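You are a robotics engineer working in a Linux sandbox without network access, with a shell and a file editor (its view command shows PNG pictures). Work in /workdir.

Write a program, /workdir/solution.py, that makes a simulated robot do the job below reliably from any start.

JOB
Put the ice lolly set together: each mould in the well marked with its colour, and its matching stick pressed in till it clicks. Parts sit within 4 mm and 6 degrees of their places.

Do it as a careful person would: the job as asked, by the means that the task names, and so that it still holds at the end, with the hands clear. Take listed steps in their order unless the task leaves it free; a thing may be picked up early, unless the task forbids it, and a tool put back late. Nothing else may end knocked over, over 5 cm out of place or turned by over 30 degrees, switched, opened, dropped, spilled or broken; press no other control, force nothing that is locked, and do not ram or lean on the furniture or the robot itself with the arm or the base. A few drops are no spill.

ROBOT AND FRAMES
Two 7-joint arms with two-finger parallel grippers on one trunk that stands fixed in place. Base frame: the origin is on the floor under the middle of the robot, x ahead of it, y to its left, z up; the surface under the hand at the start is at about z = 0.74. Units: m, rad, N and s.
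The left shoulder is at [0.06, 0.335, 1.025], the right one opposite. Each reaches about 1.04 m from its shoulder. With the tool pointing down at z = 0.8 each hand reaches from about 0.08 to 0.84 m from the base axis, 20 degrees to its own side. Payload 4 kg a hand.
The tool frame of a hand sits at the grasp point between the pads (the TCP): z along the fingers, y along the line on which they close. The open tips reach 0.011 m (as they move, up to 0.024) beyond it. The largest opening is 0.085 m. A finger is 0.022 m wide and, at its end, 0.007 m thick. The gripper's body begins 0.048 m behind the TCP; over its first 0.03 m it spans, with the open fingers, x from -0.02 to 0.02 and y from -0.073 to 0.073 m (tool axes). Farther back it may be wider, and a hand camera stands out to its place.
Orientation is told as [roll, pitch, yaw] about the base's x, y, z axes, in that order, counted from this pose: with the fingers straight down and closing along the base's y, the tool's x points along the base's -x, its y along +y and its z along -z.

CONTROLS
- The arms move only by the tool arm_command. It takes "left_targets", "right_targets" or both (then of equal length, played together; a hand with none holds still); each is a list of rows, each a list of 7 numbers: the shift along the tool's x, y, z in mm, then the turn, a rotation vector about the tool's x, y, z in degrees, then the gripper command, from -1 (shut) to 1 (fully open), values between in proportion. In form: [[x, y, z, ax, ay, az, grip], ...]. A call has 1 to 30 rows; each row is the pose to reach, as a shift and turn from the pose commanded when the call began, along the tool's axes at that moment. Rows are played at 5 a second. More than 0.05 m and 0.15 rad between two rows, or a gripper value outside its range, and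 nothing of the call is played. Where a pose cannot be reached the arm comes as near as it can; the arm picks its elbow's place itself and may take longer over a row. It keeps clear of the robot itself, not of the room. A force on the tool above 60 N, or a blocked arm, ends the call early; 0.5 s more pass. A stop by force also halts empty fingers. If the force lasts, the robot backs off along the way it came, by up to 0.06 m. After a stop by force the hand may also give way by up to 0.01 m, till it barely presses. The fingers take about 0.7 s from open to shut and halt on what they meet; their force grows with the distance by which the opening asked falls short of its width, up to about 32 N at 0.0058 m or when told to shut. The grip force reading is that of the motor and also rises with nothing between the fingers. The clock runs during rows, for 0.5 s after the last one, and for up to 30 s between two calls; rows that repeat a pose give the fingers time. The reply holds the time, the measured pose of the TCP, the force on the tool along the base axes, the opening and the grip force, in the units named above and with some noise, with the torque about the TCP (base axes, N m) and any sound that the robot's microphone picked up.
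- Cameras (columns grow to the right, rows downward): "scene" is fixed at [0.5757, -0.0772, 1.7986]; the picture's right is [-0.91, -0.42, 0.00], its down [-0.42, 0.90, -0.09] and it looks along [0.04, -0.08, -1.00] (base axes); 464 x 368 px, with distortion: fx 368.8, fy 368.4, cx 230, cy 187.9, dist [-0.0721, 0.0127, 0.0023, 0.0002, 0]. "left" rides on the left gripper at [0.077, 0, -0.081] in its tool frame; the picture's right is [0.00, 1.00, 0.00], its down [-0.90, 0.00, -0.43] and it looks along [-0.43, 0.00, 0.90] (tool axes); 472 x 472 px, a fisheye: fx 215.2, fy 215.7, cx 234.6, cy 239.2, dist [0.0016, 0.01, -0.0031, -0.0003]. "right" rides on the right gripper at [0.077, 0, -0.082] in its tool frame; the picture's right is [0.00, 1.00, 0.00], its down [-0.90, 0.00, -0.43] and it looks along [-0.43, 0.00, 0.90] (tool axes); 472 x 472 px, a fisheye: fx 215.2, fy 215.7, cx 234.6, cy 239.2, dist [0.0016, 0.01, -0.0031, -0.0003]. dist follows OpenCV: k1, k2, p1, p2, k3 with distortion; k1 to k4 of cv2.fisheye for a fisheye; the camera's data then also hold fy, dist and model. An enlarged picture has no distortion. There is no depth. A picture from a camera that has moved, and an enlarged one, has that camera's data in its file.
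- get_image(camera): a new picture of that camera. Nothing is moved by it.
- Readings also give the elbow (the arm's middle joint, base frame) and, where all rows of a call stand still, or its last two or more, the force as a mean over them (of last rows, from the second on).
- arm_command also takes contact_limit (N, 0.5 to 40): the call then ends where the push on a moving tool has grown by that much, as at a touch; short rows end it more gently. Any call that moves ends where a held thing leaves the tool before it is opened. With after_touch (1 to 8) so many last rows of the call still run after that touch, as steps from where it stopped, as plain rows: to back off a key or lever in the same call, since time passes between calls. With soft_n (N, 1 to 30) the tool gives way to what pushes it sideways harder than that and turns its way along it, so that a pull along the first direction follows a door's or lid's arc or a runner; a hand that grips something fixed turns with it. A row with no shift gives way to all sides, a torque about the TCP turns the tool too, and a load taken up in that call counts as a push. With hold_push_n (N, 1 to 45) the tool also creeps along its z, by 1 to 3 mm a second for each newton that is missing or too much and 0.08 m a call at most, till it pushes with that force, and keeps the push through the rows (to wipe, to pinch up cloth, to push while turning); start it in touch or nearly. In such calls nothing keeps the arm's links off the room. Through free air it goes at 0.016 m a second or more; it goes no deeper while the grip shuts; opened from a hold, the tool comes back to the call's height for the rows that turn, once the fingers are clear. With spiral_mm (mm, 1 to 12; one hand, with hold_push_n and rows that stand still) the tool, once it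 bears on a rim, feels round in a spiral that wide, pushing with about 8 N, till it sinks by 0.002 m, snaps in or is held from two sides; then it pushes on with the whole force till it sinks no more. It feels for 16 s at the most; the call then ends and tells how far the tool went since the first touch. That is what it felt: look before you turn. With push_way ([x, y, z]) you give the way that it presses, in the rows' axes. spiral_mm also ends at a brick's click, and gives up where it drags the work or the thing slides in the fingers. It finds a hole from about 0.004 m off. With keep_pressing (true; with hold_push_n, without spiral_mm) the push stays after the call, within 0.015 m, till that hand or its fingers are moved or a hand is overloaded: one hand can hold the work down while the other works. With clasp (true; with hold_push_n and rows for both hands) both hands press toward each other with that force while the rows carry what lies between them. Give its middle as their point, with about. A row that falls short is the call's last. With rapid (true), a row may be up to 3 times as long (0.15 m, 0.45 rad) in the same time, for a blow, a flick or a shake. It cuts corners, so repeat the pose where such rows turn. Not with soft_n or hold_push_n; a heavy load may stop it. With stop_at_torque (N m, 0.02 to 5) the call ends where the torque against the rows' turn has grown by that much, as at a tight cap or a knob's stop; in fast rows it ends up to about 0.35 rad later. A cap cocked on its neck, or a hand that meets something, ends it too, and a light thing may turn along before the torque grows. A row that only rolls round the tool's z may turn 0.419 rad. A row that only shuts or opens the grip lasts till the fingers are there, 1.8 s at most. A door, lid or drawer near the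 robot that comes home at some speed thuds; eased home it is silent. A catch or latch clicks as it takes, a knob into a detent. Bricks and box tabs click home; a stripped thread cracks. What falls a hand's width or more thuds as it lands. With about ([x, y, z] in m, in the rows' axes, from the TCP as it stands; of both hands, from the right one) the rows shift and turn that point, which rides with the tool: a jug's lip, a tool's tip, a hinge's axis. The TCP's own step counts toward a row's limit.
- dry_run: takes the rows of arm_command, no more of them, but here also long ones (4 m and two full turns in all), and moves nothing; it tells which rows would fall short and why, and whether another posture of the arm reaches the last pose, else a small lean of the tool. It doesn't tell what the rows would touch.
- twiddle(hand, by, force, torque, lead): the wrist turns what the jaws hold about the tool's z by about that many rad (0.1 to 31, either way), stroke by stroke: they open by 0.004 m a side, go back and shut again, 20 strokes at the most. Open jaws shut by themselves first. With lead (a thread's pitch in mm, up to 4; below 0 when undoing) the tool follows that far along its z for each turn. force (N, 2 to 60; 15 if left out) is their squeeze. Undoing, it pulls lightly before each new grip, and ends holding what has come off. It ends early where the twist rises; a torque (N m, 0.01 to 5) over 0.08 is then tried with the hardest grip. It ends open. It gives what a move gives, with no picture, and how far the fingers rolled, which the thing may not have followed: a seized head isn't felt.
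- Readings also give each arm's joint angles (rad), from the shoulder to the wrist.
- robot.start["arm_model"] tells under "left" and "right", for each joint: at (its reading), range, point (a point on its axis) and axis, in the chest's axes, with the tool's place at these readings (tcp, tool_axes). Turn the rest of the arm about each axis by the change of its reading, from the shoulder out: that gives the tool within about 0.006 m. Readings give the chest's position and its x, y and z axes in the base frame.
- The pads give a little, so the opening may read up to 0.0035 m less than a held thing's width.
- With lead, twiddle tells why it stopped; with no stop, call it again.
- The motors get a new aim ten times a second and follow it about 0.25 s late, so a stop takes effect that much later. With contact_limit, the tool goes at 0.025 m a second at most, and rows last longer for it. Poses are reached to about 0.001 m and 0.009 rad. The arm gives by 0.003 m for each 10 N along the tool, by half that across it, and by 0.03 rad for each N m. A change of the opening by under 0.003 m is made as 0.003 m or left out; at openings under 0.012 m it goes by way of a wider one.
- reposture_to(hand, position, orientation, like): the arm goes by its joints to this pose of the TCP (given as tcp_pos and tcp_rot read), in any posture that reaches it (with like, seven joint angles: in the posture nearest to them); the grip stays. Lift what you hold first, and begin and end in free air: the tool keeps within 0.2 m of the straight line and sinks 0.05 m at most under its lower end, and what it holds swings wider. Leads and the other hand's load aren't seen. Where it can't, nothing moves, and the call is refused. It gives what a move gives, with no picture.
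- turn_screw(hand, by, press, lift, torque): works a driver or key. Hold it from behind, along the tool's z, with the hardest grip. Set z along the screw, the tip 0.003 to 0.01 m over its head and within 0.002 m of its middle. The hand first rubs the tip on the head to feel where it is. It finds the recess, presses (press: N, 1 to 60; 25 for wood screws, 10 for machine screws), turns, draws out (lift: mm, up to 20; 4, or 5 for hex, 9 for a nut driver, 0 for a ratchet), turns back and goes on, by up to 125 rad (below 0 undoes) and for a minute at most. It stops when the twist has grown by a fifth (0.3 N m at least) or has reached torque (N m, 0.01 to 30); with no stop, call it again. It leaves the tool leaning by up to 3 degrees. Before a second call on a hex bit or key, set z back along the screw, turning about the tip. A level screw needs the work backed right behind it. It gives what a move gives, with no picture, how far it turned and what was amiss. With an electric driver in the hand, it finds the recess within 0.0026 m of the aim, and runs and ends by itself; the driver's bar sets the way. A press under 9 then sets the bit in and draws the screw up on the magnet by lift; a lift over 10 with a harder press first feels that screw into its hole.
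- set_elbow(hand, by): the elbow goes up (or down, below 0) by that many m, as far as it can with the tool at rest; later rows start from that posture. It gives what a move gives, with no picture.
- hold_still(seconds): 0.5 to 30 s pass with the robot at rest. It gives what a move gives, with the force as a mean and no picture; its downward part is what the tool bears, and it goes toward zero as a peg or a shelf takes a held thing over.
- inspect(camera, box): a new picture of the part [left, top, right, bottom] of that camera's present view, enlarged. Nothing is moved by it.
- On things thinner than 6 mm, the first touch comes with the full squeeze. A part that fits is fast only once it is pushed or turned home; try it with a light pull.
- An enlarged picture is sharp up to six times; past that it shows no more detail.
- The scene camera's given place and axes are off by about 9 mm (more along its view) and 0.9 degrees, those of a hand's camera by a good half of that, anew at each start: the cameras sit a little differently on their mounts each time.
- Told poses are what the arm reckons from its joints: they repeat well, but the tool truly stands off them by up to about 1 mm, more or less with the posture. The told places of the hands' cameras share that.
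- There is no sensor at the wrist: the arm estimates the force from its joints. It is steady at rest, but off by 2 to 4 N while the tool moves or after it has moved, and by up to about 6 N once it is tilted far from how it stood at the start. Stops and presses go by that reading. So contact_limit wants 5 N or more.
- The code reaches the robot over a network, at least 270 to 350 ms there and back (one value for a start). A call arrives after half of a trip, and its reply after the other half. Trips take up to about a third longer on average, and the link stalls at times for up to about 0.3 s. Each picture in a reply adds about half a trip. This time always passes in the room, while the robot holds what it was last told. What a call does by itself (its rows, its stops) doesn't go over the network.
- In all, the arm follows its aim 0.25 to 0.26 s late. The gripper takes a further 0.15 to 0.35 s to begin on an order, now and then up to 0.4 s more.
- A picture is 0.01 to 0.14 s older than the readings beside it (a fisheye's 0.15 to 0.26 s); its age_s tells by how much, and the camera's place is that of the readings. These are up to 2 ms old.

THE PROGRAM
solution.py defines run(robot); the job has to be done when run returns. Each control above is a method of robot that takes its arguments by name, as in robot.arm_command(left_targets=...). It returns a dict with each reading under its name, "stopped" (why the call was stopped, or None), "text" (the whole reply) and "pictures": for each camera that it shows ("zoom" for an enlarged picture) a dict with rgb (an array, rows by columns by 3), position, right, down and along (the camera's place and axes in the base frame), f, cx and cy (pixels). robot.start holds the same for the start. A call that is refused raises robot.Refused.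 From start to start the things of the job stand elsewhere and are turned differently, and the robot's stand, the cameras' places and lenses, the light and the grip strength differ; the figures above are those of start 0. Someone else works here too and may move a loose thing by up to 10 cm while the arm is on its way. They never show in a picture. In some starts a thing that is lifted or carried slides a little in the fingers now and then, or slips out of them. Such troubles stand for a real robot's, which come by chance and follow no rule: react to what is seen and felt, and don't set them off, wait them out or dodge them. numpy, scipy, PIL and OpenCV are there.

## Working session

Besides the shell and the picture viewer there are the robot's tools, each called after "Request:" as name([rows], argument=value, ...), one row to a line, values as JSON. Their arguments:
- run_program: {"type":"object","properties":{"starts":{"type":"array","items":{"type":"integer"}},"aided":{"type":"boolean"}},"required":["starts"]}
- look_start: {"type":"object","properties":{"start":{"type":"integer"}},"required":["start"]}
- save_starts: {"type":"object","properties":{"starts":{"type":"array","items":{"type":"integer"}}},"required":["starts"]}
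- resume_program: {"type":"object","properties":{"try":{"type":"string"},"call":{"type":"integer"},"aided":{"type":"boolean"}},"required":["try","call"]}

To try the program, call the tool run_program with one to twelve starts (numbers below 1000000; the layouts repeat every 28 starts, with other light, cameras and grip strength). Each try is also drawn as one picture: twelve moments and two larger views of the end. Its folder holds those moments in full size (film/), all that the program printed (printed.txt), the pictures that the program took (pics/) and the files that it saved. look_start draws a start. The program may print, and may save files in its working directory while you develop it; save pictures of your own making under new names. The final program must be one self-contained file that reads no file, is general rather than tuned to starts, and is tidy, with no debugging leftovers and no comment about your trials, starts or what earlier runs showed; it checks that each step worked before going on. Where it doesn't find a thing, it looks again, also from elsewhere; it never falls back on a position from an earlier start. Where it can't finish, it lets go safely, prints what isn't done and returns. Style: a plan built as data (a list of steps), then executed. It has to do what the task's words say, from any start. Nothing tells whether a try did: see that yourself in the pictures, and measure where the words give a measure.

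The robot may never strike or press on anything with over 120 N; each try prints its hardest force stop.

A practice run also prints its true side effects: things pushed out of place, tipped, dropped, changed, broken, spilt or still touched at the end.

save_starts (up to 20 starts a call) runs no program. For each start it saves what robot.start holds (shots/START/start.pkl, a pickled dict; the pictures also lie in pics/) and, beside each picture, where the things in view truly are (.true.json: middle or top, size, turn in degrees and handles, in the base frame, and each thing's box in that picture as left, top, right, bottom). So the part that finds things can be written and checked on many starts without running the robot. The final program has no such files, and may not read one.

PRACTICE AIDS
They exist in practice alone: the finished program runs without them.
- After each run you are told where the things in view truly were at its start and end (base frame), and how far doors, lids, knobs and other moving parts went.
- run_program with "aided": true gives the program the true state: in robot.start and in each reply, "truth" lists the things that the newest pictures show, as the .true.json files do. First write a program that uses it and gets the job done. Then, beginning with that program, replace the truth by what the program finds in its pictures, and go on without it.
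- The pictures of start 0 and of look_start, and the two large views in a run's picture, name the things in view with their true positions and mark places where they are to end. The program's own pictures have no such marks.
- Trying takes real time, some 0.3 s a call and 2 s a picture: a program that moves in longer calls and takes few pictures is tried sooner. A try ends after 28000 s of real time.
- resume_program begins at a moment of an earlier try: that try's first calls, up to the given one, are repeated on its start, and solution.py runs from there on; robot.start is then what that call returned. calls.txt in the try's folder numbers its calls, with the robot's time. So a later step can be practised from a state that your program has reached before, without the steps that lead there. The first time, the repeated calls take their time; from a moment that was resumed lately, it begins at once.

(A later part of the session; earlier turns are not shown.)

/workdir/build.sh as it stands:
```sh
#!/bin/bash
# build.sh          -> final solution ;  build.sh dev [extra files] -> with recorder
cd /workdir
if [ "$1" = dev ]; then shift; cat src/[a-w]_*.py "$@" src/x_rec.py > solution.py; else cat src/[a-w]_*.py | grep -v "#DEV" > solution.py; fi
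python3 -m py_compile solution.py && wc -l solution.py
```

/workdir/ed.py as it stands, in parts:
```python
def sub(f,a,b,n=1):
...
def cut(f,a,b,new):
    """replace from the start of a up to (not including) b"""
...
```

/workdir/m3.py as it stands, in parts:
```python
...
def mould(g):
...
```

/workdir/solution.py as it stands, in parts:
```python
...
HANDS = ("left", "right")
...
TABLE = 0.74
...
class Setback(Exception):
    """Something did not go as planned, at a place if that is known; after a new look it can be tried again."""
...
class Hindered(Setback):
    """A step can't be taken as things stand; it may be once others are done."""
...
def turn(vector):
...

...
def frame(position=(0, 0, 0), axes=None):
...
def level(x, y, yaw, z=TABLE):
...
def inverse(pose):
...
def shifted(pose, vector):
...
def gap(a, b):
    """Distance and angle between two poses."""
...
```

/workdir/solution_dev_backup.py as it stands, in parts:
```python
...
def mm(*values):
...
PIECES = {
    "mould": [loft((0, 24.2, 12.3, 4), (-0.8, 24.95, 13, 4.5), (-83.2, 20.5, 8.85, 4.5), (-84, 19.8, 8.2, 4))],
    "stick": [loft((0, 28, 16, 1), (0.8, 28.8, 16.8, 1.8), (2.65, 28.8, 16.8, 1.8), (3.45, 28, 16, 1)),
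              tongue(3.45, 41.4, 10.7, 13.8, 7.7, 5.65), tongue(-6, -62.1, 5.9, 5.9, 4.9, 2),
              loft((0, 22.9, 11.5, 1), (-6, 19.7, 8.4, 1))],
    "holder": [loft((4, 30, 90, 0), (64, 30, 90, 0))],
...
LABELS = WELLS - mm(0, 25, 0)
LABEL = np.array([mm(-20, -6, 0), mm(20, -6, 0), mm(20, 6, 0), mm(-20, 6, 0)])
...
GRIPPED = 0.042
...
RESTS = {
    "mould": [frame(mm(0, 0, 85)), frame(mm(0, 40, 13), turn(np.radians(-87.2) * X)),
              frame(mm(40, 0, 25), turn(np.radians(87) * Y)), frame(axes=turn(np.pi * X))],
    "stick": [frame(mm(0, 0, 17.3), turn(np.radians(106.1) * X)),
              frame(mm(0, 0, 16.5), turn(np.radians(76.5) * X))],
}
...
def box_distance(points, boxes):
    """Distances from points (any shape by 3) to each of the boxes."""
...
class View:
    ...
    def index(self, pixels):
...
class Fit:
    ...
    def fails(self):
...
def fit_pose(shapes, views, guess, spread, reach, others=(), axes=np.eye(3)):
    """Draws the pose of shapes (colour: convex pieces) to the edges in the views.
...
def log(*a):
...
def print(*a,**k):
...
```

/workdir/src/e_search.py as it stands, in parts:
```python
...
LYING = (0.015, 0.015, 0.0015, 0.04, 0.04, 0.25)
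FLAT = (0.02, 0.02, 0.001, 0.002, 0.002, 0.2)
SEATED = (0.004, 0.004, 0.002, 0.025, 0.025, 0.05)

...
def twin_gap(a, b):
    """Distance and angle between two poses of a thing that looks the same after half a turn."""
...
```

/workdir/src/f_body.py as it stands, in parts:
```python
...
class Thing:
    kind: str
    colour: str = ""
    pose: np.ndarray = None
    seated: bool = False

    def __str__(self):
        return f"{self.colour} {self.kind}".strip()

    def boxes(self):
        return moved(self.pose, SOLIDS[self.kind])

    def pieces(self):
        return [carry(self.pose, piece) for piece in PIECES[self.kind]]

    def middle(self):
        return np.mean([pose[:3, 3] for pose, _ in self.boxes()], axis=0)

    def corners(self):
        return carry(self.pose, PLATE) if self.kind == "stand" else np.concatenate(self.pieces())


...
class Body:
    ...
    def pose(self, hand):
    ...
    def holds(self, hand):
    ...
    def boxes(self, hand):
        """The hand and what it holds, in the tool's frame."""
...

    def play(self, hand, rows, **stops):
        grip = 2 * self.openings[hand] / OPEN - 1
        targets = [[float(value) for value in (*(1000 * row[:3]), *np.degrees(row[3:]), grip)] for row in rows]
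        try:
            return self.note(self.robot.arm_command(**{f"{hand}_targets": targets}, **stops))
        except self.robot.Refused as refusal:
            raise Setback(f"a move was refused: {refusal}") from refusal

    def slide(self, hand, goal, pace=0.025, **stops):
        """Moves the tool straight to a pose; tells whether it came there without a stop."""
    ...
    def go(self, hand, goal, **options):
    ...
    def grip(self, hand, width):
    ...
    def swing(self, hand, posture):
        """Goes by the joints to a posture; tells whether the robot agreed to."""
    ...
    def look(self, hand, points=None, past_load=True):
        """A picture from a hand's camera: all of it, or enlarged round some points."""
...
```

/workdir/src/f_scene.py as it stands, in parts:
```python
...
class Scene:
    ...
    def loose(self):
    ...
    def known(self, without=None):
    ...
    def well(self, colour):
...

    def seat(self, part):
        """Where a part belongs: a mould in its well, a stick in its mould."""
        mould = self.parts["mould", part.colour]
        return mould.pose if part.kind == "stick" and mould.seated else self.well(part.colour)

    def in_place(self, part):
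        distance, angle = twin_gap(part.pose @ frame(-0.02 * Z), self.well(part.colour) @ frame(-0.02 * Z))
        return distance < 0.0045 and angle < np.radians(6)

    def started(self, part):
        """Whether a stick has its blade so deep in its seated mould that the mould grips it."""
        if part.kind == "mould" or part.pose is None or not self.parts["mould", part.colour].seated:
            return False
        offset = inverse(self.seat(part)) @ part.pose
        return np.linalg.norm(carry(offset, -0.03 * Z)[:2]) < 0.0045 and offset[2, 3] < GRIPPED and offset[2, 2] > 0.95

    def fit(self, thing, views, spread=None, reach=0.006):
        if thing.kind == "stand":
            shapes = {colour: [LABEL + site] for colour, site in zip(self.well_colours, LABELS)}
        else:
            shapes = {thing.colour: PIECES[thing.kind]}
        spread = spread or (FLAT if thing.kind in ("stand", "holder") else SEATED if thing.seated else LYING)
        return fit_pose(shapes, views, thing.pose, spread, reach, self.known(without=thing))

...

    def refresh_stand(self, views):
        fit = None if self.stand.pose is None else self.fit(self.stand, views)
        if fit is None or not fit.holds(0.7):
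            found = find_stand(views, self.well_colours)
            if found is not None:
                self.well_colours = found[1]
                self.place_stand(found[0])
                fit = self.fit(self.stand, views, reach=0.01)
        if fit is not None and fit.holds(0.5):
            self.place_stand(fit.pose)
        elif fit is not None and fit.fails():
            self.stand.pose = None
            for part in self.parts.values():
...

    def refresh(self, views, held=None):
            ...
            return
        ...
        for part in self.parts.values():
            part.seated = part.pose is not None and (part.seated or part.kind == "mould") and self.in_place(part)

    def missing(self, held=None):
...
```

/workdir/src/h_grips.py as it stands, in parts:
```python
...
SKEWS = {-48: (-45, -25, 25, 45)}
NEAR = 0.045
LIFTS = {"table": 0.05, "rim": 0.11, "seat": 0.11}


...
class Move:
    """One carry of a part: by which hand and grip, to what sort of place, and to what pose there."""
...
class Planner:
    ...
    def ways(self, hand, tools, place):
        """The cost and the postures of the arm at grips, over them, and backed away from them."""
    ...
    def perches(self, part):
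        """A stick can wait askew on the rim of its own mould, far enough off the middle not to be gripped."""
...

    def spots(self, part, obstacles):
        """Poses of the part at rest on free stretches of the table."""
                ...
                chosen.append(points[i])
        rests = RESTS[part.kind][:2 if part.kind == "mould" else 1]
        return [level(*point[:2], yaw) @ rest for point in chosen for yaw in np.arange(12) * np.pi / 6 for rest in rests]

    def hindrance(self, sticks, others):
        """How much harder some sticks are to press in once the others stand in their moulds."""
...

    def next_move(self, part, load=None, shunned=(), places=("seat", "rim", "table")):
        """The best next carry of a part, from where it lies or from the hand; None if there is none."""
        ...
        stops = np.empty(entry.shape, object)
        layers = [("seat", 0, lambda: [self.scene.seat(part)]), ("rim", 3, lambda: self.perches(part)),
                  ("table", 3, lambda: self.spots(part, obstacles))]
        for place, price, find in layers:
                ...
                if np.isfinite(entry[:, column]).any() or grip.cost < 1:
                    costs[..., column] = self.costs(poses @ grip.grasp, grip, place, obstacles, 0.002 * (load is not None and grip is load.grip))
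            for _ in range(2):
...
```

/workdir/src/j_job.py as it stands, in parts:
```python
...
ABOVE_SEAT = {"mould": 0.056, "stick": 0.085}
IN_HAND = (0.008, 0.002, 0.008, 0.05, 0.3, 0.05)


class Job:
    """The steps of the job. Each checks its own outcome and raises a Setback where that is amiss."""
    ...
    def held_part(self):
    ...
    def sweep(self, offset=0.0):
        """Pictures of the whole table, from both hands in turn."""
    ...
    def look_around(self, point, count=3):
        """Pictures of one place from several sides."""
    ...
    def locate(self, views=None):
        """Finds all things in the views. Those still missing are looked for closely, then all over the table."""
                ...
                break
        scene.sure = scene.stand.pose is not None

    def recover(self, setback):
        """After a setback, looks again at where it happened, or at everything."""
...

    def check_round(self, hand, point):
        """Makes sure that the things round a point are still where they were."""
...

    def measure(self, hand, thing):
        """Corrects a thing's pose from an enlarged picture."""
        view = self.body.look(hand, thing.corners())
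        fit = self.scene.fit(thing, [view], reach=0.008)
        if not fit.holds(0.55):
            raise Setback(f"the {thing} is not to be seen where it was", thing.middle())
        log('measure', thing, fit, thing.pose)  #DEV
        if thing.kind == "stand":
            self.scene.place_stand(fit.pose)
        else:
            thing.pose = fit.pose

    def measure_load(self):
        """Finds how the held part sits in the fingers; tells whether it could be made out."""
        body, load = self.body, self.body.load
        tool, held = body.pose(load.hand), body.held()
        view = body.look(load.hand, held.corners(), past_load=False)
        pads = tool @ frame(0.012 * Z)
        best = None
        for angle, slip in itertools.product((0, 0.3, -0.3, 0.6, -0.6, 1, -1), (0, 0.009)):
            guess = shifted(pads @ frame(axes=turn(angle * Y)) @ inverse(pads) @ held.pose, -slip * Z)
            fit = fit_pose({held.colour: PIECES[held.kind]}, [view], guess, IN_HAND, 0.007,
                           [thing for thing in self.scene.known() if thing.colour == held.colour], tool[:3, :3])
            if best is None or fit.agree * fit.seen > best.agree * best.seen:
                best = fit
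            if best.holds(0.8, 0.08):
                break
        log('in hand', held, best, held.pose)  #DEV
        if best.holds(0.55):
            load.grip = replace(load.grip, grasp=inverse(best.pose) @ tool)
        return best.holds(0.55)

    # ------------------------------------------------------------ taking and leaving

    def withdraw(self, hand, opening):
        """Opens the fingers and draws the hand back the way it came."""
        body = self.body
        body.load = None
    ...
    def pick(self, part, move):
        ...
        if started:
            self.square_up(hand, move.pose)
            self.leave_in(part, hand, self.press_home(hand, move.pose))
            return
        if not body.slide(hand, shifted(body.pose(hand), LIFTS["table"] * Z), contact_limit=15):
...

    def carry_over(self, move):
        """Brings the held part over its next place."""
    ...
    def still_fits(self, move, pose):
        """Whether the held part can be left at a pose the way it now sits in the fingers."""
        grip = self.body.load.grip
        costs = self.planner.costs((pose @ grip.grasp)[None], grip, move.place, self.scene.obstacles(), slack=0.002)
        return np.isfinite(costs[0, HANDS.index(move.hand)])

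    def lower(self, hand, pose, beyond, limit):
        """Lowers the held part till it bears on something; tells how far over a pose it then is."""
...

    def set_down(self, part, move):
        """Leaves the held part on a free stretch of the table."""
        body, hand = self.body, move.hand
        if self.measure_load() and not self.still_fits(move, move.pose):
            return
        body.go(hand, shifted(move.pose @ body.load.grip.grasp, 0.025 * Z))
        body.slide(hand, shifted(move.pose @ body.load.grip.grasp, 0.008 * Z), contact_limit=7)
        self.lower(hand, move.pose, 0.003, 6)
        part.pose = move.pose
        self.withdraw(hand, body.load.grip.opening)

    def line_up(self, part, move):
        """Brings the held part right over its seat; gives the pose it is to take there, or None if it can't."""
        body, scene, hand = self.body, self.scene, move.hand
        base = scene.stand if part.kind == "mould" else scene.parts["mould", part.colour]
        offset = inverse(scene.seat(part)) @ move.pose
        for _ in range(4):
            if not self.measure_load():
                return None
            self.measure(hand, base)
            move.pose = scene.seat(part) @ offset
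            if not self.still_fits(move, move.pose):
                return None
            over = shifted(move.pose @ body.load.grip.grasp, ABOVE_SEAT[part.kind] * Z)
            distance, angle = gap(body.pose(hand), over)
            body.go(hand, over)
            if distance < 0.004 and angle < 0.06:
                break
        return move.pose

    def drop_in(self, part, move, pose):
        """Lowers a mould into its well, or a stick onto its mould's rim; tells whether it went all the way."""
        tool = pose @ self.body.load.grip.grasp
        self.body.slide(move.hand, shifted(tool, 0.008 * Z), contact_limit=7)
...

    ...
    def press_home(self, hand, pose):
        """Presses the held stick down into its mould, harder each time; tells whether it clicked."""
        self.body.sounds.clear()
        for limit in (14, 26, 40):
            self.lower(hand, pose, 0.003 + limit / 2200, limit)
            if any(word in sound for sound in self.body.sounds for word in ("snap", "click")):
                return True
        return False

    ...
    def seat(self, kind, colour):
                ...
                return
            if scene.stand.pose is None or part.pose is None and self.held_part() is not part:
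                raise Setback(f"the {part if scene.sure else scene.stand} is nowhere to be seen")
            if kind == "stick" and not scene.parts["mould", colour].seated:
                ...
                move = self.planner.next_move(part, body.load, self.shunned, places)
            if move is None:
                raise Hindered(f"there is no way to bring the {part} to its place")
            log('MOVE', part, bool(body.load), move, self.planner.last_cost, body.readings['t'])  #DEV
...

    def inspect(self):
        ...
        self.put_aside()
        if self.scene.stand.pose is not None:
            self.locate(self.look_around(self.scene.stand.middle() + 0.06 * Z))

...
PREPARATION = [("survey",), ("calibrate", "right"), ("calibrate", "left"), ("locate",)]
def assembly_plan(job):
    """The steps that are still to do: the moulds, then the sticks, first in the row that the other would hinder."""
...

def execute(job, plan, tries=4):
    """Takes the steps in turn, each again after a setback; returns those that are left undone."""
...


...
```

```bash
cd /workdir && cat ed.py && cat > e1.py <<'EOF'
from ed import *
sub('e_search.py','SEATED = (0.004, 0.004, 0.002, 0.025, 0.025, 0.05)','SEATED = (0.0025, 0.0025, 0.0008, 0.008, 0.008, 0.03)')
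sub('f_body.py','''    seated: bool = False
''','''    seated: bool = False
    clicked: bool = False
''')
sub('f_body.py','''    def play(self, hand''','''    def heard_click(self):
        return any(word in sound for sound in self.sounds for word in ("snap", "click"))

    def play(self, hand''')
cut('f_scene.py','    def in_place(','    def started(','''    def in_place(self, part):
        distance, angle = twin_gap(part.pose @ frame(-0.02 * Z), self.well(part.colour) @ frame(-0.02 * Z))
        return distance < 0.007 and angle < np.radians(10)

    def settle(self, part):
        """Notes whether a part is done with: a mould down in its well, or a stick that clicked into one that is."""
        part.seated = part.pose is not None and (part.clicked or part.kind == "mould") and self.in_place(part)
        if part.seated:
            part.pose = self.well(part.colour)

''')
cut('f_scene.py','    def fit(self','    def refresh_stand(','''    def fit(self, thing, views, reach=0.006):
        if thing.kind == "stand":
            shapes = {colour: [LABEL + site] for colour, site in zip(self.well_colours, LABELS)}
        else:
            shapes = {thing.colour: PIECES[thing.kind]}
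        guess = self.well(thing.colour) if thing.seated else thing.pose
        spread = FLAT if thing.kind in ("stand", "holder") else SEATED if thing.seated else LYING
        return fit_pose(shapes, views, guess, spread, reach, self.known(without=thing))

    def doubts(self, view, point):
        """The things round a point that a view shows not to be where they were."""
        fits = {thing: self.fit(thing, [view]) for thing in self.loose() if thing.pose is not None
                and box_distance(point, thing.boxes()).min() < 0.24
                and np.linalg.norm(thing.middle() - view.pose[:3, 3]) < 0.42}
        for thing, fit in fits.items():  #DEV
            if fit.fails() or fit.holds(0.8, 0.15) and gap(fit.pose, thing.pose)[0] > 0.006: log('doubt', thing, fit, thing.pose, thing.pose[:3, 3], np.linalg.norm(view.pose[:3, 3] - thing.middle()))  #DEV
        return [thing for thing, fit in fits.items()
                if fit.fails() or fit.holds(0.8, 0.15) and gap(fit.pose, thing.pose)[0] > 0.008]

    def place_stand(self, pose):
        """Puts the stand at a pose, with the parts that sit in it."""
        for part in self.parts.values():
            if self.started(part) and not part.seated:
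                part.pose = pose @ inverse(self.stand.pose) @ part.pose
        self.stand.pose = pose
        for part in self.parts.values():
            if part.seated:
                part.pose = self.well(part.colour)

''')
sub('f_scene.py','''        if part.kind == "mould" or part.pose is None or not self.parts["mould", part.colour].seated:
            return False''','''        mould = self.parts["mould", part.colour]
        if part is mould or part.pose is None or mould.pose is None or not mould.seated:
            return False''')
sub('f_scene.py','''            part.seated = part.pose is not None and (part.seated or part.kind == "mould") and self.in_place(part)
''','''            self.settle(part)
''')
# planner
cut('h_grips.py','    def spots(self','    def hindrance(','''    def spots(self, rests, obstacles):
        """Poses on free stretches of the table, for a part that rests in one of the given ways."""
        points = np.array(list(itertools.product(np.arange(0.38, 0.75, 0.03), np.arange(-0.65, 0.36, 0.03), [TABLE])))
        room = box_distance(points + 0.02 * Z, obstacles[1:]).min(axis=1)
        merit = np.minimum(room, 0.15) - 0.15 * np.linalg.norm(points[:, :2] - (0.52, -0.05), axis=1)
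        chosen = []
        for i in np.argsort(-merit):
            if room[i] > 0.08 and len(chosen) < 8 and all(np.linalg.norm(points[i] - other) > 0.11 for other in chosen):
                chosen.append(points[i])
        yaws = np.arange(12) * np.pi / 6
        return [level(*point[:2], yaw) @ rest for point in chosen for yaw in yaws for rest in rests]

    def way_out(self, load, held):
        """A carry that ends with the held part's lowest point on the table, tilted as it is now; or None."""
        obstacles = self.scene.obstacles()
        rest = frame((held.pose[2, 3] - held.corners()[:, 2].min()) * Z, held.pose[:3, :3])
        poses = np.reshape(self.spots([rest], obstacles), (-1, 4, 4))
        costs = self.costs(poses @ load.grip.grasp, load.grip, "table", obstacles, GIVE)[:, HANDS.index(load.hand)]
        return Move(load.hand, load.grip, "table", poses[costs.argmin()]) if np.isfinite(costs).any() else None

''')
sub('h_grips.py','''        layers = [("seat", 0, lambda: [self.scene.seat(part)]), ("rim", 3, lambda: self.perches(part)),
                  ("table", 3, lambda: self.spots(part, obstacles))]''','''        rests = RESTS[part.kind][:2 if part.kind == "mould" else 1]
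        layers = [("seat", 0, lambda: [self.scene.seat(part)]), ("rim", 3, lambda: self.perches(part)),
                  ("table", 3, lambda: self.spots(rests, obstacles))]''')
sub('h_grips.py','''                    costs[..., column] = self.costs(poses @ grip.grasp, grip, place, obstacles, 0.002 * (load is not None and grip is load.grip))''',
'''                    slack = GIVE if load and grip is load.grip else 0
                    costs[..., column] = self.costs(poses @ grip.grasp, grip, place, obstacles, slack)''')
sub('h_grips.py','NEAR = 0.045\n','NEAR = 0.045\nGIVE = 0.002\n')
# job
sub('j_job.py','IN_HAND = (0.008, 0.002, 0.008, 0.05, 0.3, 0.05)\n','''# How far a held part may be off along and about the tool's axes: as gripped, after a slide, and after a swing.
FIRM = (0.0012, 0.0012, 0.0012, 0.015, 0.015, 0.015)
SLID = (0.005, 0.002, 0.005, 0.03, 0.06, 0.03)
SWUNG = (0.008, 0.002, 0.008, 0.05, 0.3, 0.05)
# Tries at pressing a stick home: shifts across and along the fingers' closing line (mm), and the first force (N).
PRESSES = [(0, 0, 14), (3.5, 0, 14), (-3.5, 0, 14), (0, 3, 14), (0, -3, 14), (0, 0, 26), (6.5, 0, 14), (-6.5, 0, 14)]
''')
cut('j_job.py','    def recover(','    def check_round(','''    def review(self, place=None):
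        """Looks again at the things round a place, or at everything."""
        self.scene.sure = False
        self.locate(self.sweep() if place is None else self.look_around(place))

''')
sub('j_job.py','''        scene.sure = scene.stand.pose is not None
''','''        if scene.stand.pose is None:
            raise Setback("the stand is nowhere to be seen")
        scene.sure = True
''')
cut('j_job.py','    def measure(self','    # ------------------------------------------------------------ taking and leaving','''    def measure(self, hand, thing):
        """Corrects a thing's pose from an enlarged picture, unless too little of it shows there."""
        fit = self.scene.fit(thing, [self.body.look(hand, thing.corners())], reach=0.008)
        log('measure', thing, fit, thing.pose)  #DEV
        if fit.seen < 0.08:
            return
        if fit.agree < 0.55:
            raise Setback(f"the {thing} is not to be seen where it was", thing.middle())
        if thing.kind == "stand":
            self.scene.place_stand(fit.pose)
        else:
            thing.pose = fit.pose

    def measure_load(self):
        """Finds how the held part sits in the fingers; tells whether the picture leaves no doubt of that."""
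        body, load = self.body, self.body.load
        tool, held = body.pose(load.hand), body.held()
        view = body.look(load.hand, held.corners(), past_load=False)
        twins = [thing for thing in self.scene.known() if thing.colour == held.colour]

        def fit_from(guess, spread, reach=0.007):
            return fit_pose({held.colour: PIECES[held.kind]}, [view], guess, spread, reach, twins, tool[:3, :3])

        best, slid = fit_from(held.pose, FIRM, 0.004), fit_from(held.pose, SLID)
        if slid.agree > best.agree + 0.03:
            best = slid
        pads = tool @ frame(0.012 * Z)
        for angle, slip in itertools.product((0, 0.3, -0.3, 0.6, -0.6, 1, -1), (0, 0.01)) if best.agree < 0.66 else ():
            swung = fit_from(shifted(pads @ frame(axes=turn(angle * Y)) @ inverse(pads) @ held.pose, -slip * Z), SWUNG)
            if swung.holds(max(0.7, best.agree + 0.05), 0.1):
                best = swung
        log('in hand', held, best, held.pose)  #DEV
        if best.holds(0.55):
            load.grip = replace(load.grip, grasp=inverse(best.pose) @ tool)
        return best.agree >= 0.55 or best.seen < 0.06

''')
sub('j_job.py','''            self.square_up(hand, move.pose)
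            self.leave_in(part, hand, self.press_home(hand, move.pose))
            return''','''            body.sounds.clear()
            self.square_up(hand, move.pose)
            self.press_home(hand, move.pose)
            self.leave_in(part, hand)
            return''')
sub('j_job.py','self.scene.obstacles(), slack=0.002)','self.scene.obstacles(), GIVE)')
cut('j_job.py','    def set_down(','    def drop_in(','''    def set_down(self, part, move):
        """Leaves the held part on a free stretch of the table."""
        body, hand = self.body, move.hand
        if self.measure_load() and not self.still_fits(move, move.pose):
            return
        body.slide(hand, shifted(move.pose @ body.load.grip.grasp, 0.008 * Z), pace=0.012, contact_limit=7)
        self.lower(hand, move.pose, 0.003, 6)
        part.pose = move.pose
        self.withdraw(hand, body.load.grip.opening)
        self.measure(hand, part)

    def line_up(self, part, move):
        """Brings the held part right over its seat; tells whether it can go in the way it sits in the fingers."""
        body, scene, hand = self.body, self.scene, move.hand
        offset = inverse(scene.seat(part)) @ move.pose
        for attempt in range(4):
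            if not self.measure_load():
                return False
            if attempt == 0 or part.kind == "mould":
                self.measure(hand, scene.stand)
            if part.kind == "stick":
                self.measure(hand, scene.parts["mould", part.colour])
            move.pose = scene.seat(part) @ offset
            if not self.still_fits(move, move.pose):
                return False
            over = shifted(move.pose @ body.load.grip.grasp, ABOVE_SEAT[part.kind] * Z)
            distance, angle = gap(body.pose(hand), over)
            body.go(hand, over)
            if distance < 0.004 and angle < 0.06:
                break
        return True

''')
cut('j_job.py','    def drop_in(','    def seat(self','''    def drop_in(self, hand, pose):
        """Lowers a mould into its well, or a stick onto its mould's rim; tells whether it went all the way."""
        tool = pose @ self.body.load.grip.grasp
        self.body.slide(hand, shifted(tool, 0.008 * Z), contact_limit=7)
        return self.body.pose(hand)[2, 3] < tool[2, 3] + 0.012 and self.lower(hand, pose, 0.004, 6) < 0.004

    def start_in(self, hand, pose):
        """Lowers a stick's blade into its mould; tells whether it passed the rim."""
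        tool = pose @ self.body.load.grip.grasp
        self.body.slide(hand, shifted(tool, GRIPPED * Z), contact_limit=7)
        return self.body.pose(hand)[2, 3] < tool[2, 3] + GRIPPED + 0.008

    def square_up(self, hand, pose):
        """Brings a held stick whose blade is in its mould over a pose, with its plug just clear of the rim."""
        body = self.body
        tool = pose @ body.load.grip.grasp
        height = body.pose(hand)[2, 3] - tool[2, 3]
        body.slide(hand, shifted(body.pose(hand), max(0.01 - height, 0) * Z), pace=0.002)
        body.slide(hand, shifted(tool, max(0.01, height) * Z), pace=0.002, contact_limit=10)

    def press_home(self, hand, pose):
        """Presses the held stick down till it clicks: harder if it is in the mould, aside if it is on the rim."""
        side = self.body.pose(hand)[:3, 1]
        for attempt, (across, along, force) in enumerate(PRESSES):
            aim = shifted(pose, (across * np.cross(side, Z) + along * side) / 1000)
            if attempt:
                self.square_up(hand, aim)
            for limit in (force, force + 14):
                height = self.lower(hand, aim, 0.003 + limit / 2200, limit)
                if self.body.heard_click():
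                    return
                if 0.0035 < height < 0.009:
                    break

    def leave_in(self, part, hand):
        """Lets go of a part in the stand, and checks how it sits."""
        part.pose = self.body.held().pose
        try:
            self.withdraw(hand, self.body.load.grip.opening)
        finally:
            part.clicked |= self.body.heard_click()
        self.scene.settle(part)
        self.measure(hand, part)
        self.scene.settle(part)

    def fit_in(self, part, move):
        """Puts the held part into its seat, or a stick on its mould's rim, and lets it go."""
        body, hand = self.body, move.hand
        pressed = part.kind == "stick" and move.place == "seat"
        for shift in ((0, 0), (0, 0), (2, 0), (-2, 0), (0, 2), (0, -2)):
            if not self.line_up(part, move):
                break
            body.sounds.clear()
            if (self.start_in if pressed else self.drop_in)(hand, move.pose @ frame(mm(*shift, 0))):
                if pressed:
                    self.press_home(hand, move.pose)
                self.leave_in(part, hand)
                return
            body.go(hand, shifted(move.pose @ body.load.grip.grasp, ABOVE_SEAT[part.kind] * Z))
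        body.go(hand, shifted(move.pose @ body.load.grip.grasp, LIFTS["seat"] * Z))
        if self.still_fits(move, move.pose):
            self.put_aside()

    def put_aside(self):
        """Leaves whatever is held on the table."""
        body, planner = self.body, self.planner
        for _ in range(4):
            load = body.load
            if load is None:
                return
            move = planner.next_move(load.part, load, places=("table",)) or planner.way_out(load, body.held())
            if move:
                self.carry_over(move)
                self.set_down(load.part, move)
        if body.load is not None:
            raise Hindered(f"there is no room to put the {body.load.part} down")

''')
sub('j_job.py','''            if scene.stand.pose is None or part.pose is None and self.held_part() is not part:
                raise Setback(f"the {part if scene.sure else scene.stand} is nowhere to be seen")''','''            if scene.stand.pose is None:
                raise Setback("the stand is nowhere to be seen")
            if part.pose is None and body.load is None:
                raise Setback(f"the {part} is nowhere to be seen")''')
sub('j_job.py','''            if move is None:
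                raise Hindered''','''            if move is None and body.load is not None:
                self.put_aside()
                continue
            if move is None:
                raise Hindered''')
sub('j_job.py','''        if self.scene.stand.pose is not None:
            self.locate(self.look_around(self.scene.stand.middle() + 0.06 * Z))''','''        self.review(None if self.scene.stand.pose is None else self.scene.stand.middle() + 0.06 * Z)''')
s=open('src/j_job.py').read()
s=s[:s.index('def execute(')]+'''def attempt(job, step, tries=4):
    """Takes one step, and after a setback again with a new look; tells whether it was done."""
    setback = None
    for _ in range(tries):
        try:
            if setback is not None and step[0] in ("seat", "inspect", "park"):
                job.review(getattr(setback, "place", None))
            getattr(job, step[0])(*step[1:])
            return True
        except Exception as error:
            setback = error
            if not isinstance(error, Setback): print(traceback.format_exc())  #DEV
            print(f"{' '.join(step)}: {error}")
            if isinstance(error, Hindered):
                break
    return False


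def run(robot):
    job = Job(robot)
    parts = job.scene.parts.values()
    ready = all(attempt(job, step) for step in PREPARATION)
    for rounds_left in (2, 1, 0):
        for step in assembly_plan(job) if ready else ():
            attempt(job, step)
        ready = ready and rounds_left and not all(part.seated for part in parts) and attempt(job, ("review",))
    attempt(job, ("park",))
    left = [str(part) for part in parts if not part.seated]
    print(f"Not in place: {', '.join(left)}." if left else "All moulds are in their wells, and all sticks clicked in.")
'''
open('src/j_job.py','w').write(s)
EOF
python3 e1.py && ./build.sh dev && python3 -m pyflakes solution.py 2>/dev/null | head; cat t7.py
```

```text
def sub(f,a,b,n=1):
    f='/workdir/src/'+f
    s=open(f).read(); assert s.count(a)==n or (n==0 and a in s),(f,s.count(a),a); open(f,'w').write(s.replace(a,b))
def cut(f,a,b,new):
    """replace from the start of a up to (not including) b"""
    f='/workdir/src/'+f
    s=open(f).read(); assert s.count(a)==1,(f,s.count(a),a); i=s.index(a); j=s.index(b,i+1) if b else len(s); open(f,'w').write(s[:i]+new+s[j:])
1894 solution.py
from t4 import *
from tr import truth
from mont import mont
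def tcentre(t): return carry(t.pose,{'mould':[0,0,-.0425],'stick':[0,0,-.010],'holder':[0,0,.032],'stand':[0,0,.02],'leaflet':[0,0,0]}[t.kind])
def draw(v,things,k=2):
    im=cv2.resize(np.clip(v.rgb,0,255).astype(np.uint8),None,fx=k,fy=k,interpolation=cv2.INTER_CUBIC)
    for t in things:
        if t.pose is None: continue
        if t.kind in PIECES: P=outline(t.pieces(),v.pose[:3,3],0.002)[0]
        else: P=outline([carry(p,h*np.array(list(itertools.product((1,-1),repeat=3)))) for p,h in t.boxes()],v.pose[:3,3],0.004)[0]
        for u in v.project(P):
            if np.all(np.abs(u)<2000): cv2.circle(im,tuple(np.rint((u+.5)*k-.5).astype(int)),0 if k<3 else 1,(0,255,255),-1)
    return im
if __name__=='__main__':
  ims=[]
  for st in (0,15):
    b,V=views_of(10,st); W=[v for v in V if not v.zoom]; T=truth(st)
    stand,cols=find_stand(W)
    for h in HANDS:
        m,stand=find_mount([v for v in V if v.camera==h],stand,cols)
        for v in V:
            if v.camera==h: v.pose=v.told@m
    things=[Thing('stand','',stand)]; t0=time.time()
    lf=find_leaflet(W,cols); print('leaflet',None if lf is None else (lf[:3,3],np.degrees(heading(lf))))
    if lf is not None: things.append(Thing('leaflet','',lf))
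    for c,kinds in [('wood',['holder']),('wood',['holder'])]+[(c,['mould','stick']) for c in COLOURS]:
        kinds=list(kinds)
        while kinds:
            f=search(kinds,c,W,things)
            if f is None: print('missing',c,kinds); break
            kinds.remove(f[0]); t=Thing(f[0],c,f[1].pose); things.append(t)
            tt=T.get(f'{c} lolly {t.kind}',T['stick holder'])
            print(t,'%.2f %.2f'%(f[1].agree,f[1].seen),((tcentre(t)-tt['centre'])*1000).round(1),'yaw %.0f %.0f tilt %.0f'%(np.degrees(heading(t.pose)),tt['yaw'],np.degrees(np.arccos(t.pose[2,2]))),'%.2f'%t.pose[2,1])
    print('%.1f s'%(time.time()-t0))
    ims+=[draw(W[i],things) for i in (2,5)]
  mont(ims,'v/a.png',2,944)
```

```bash
cd /workdir && python3 - <<'EOF'
from ed import *
sub('j_job.py','step[0] in ("seat", "inspect", "park")','step[0] in ("seat", "inspect")')
EOF
./build.sh dev && python3 t7.py 2>&1 | tail -36
```

```text
1894 solution.py
leaflet (array([ 0.9951, -0.1943,  0.74  ]), np.float64(-98.02686100744708))
wood holder 0.94 1.56 [-0.2 -0.1 -2.1] yaw 90 -90 tilt 0 -0.00
wood holder 0.89 1.48 [   0.7 -880.2   -1.9] yaw 90 -90 tilt 0 0.00
purple mould 1.00 0.90 [ 2.2 -0.8  0.6] yaw -50 -49 tilt 0 -0.01
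purple stick 0.95 0.45 [ 1.6  0.7 -0.1] yaw -174 -173 tilt 107 0.96
blue mould 1.00 0.65 [ 2.  -0.5  1.5] yaw 44 44 tilt 1 -0.01
blue stick 0.88 0.98 [0.8 0.  1.1] yaw 44 45 tilt 106 0.96
green mould 0.98 0.58 [ 0.5 -1.   0.1] yaw -77 -79 tilt 1 -0.01
green stick 0.90 0.81 [ 0.2 -1.1 -0.1] yaw 171 170 tilt 105 0.97
yellow mould 1.00 0.86 [ 2.  -0.5  1.1] yaw -17 162 tilt 1 0.01
yellow stick 0.93 1.11 [0.7 0.  1.2] yaw 163 164 tilt 107 0.96
orange stick 0.93 1.21 [ 1.3 -0.5  0.8] yaw -88 -88 tilt 105 0.96
orange mould 1.00 0.84 [ 1.6 -0.5  0.5] yaw 144 145 tilt 0 0.00
red stick 0.94 0.97 [ 1.2 -1.3  0.3] yaw 77 77 tilt 107 0.96
red mould 0.99 0.60 [ 2.  -0.1  1.2] yaw 58 57 tilt 1 -0.00
3.0 s
leaflet (array([ 0.8848, -0.3667,  0.74  ]), np.float64(-89.4779580842894))
wood holder 0.89 1.25 [ -85.4 -945.2   -1.6] yaw 89 -93 tilt 0 0.00
wood holder 0.81 1.85 [-0.6 -0.8 -1.6] yaw 87 -93 tilt 0 0.00
purple mould 0.94 0.93 [ 0.   0.6 -0.2] yaw -117 62 tilt 1 0.01
purple stick 0.85 0.84 [ 1.  -1.2 -0.8] yaw 143 143 tilt 106 0.96
blue stick 0.93 0.98 [-0.9  0.4  0.6] yaw 95 95 tilt 107 0.96
blue mould 0.85 0.76 [-0.4  0.4  0.9] yaw -34 144 tilt 2 0.01
green mould 0.92 0.75 [-1.4  1.1  0.7] yaw -64 -65 tilt 1 -0.01
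missing green ['stick']
yellow mould 0.97 0.41 [3.  0.2 0.3] yaw 25 21 tilt 1 -0.02
yellow stick 0.79 1.06 [ 0.5 -0.1 -0.2] yaw -47 -46 tilt 105 0.96
orange mould 0.99 0.58 [ 2.5 -1.5 -0.4] yaw 24 -157 tilt 1 -0.02
orange stick 0.81 0.79 [-0.3 -0.4  0.7] yaw -178 -178 tilt 106 0.96
red mould 0.88 0.75 [ 0.3 -0.   1. ] yaw -116 -116 tilt 2 0.03
red stick 0.84 1.19 [-0.   0.6  0.2] yaw -124 -124 tilt 105 0.97
6.9 s
```

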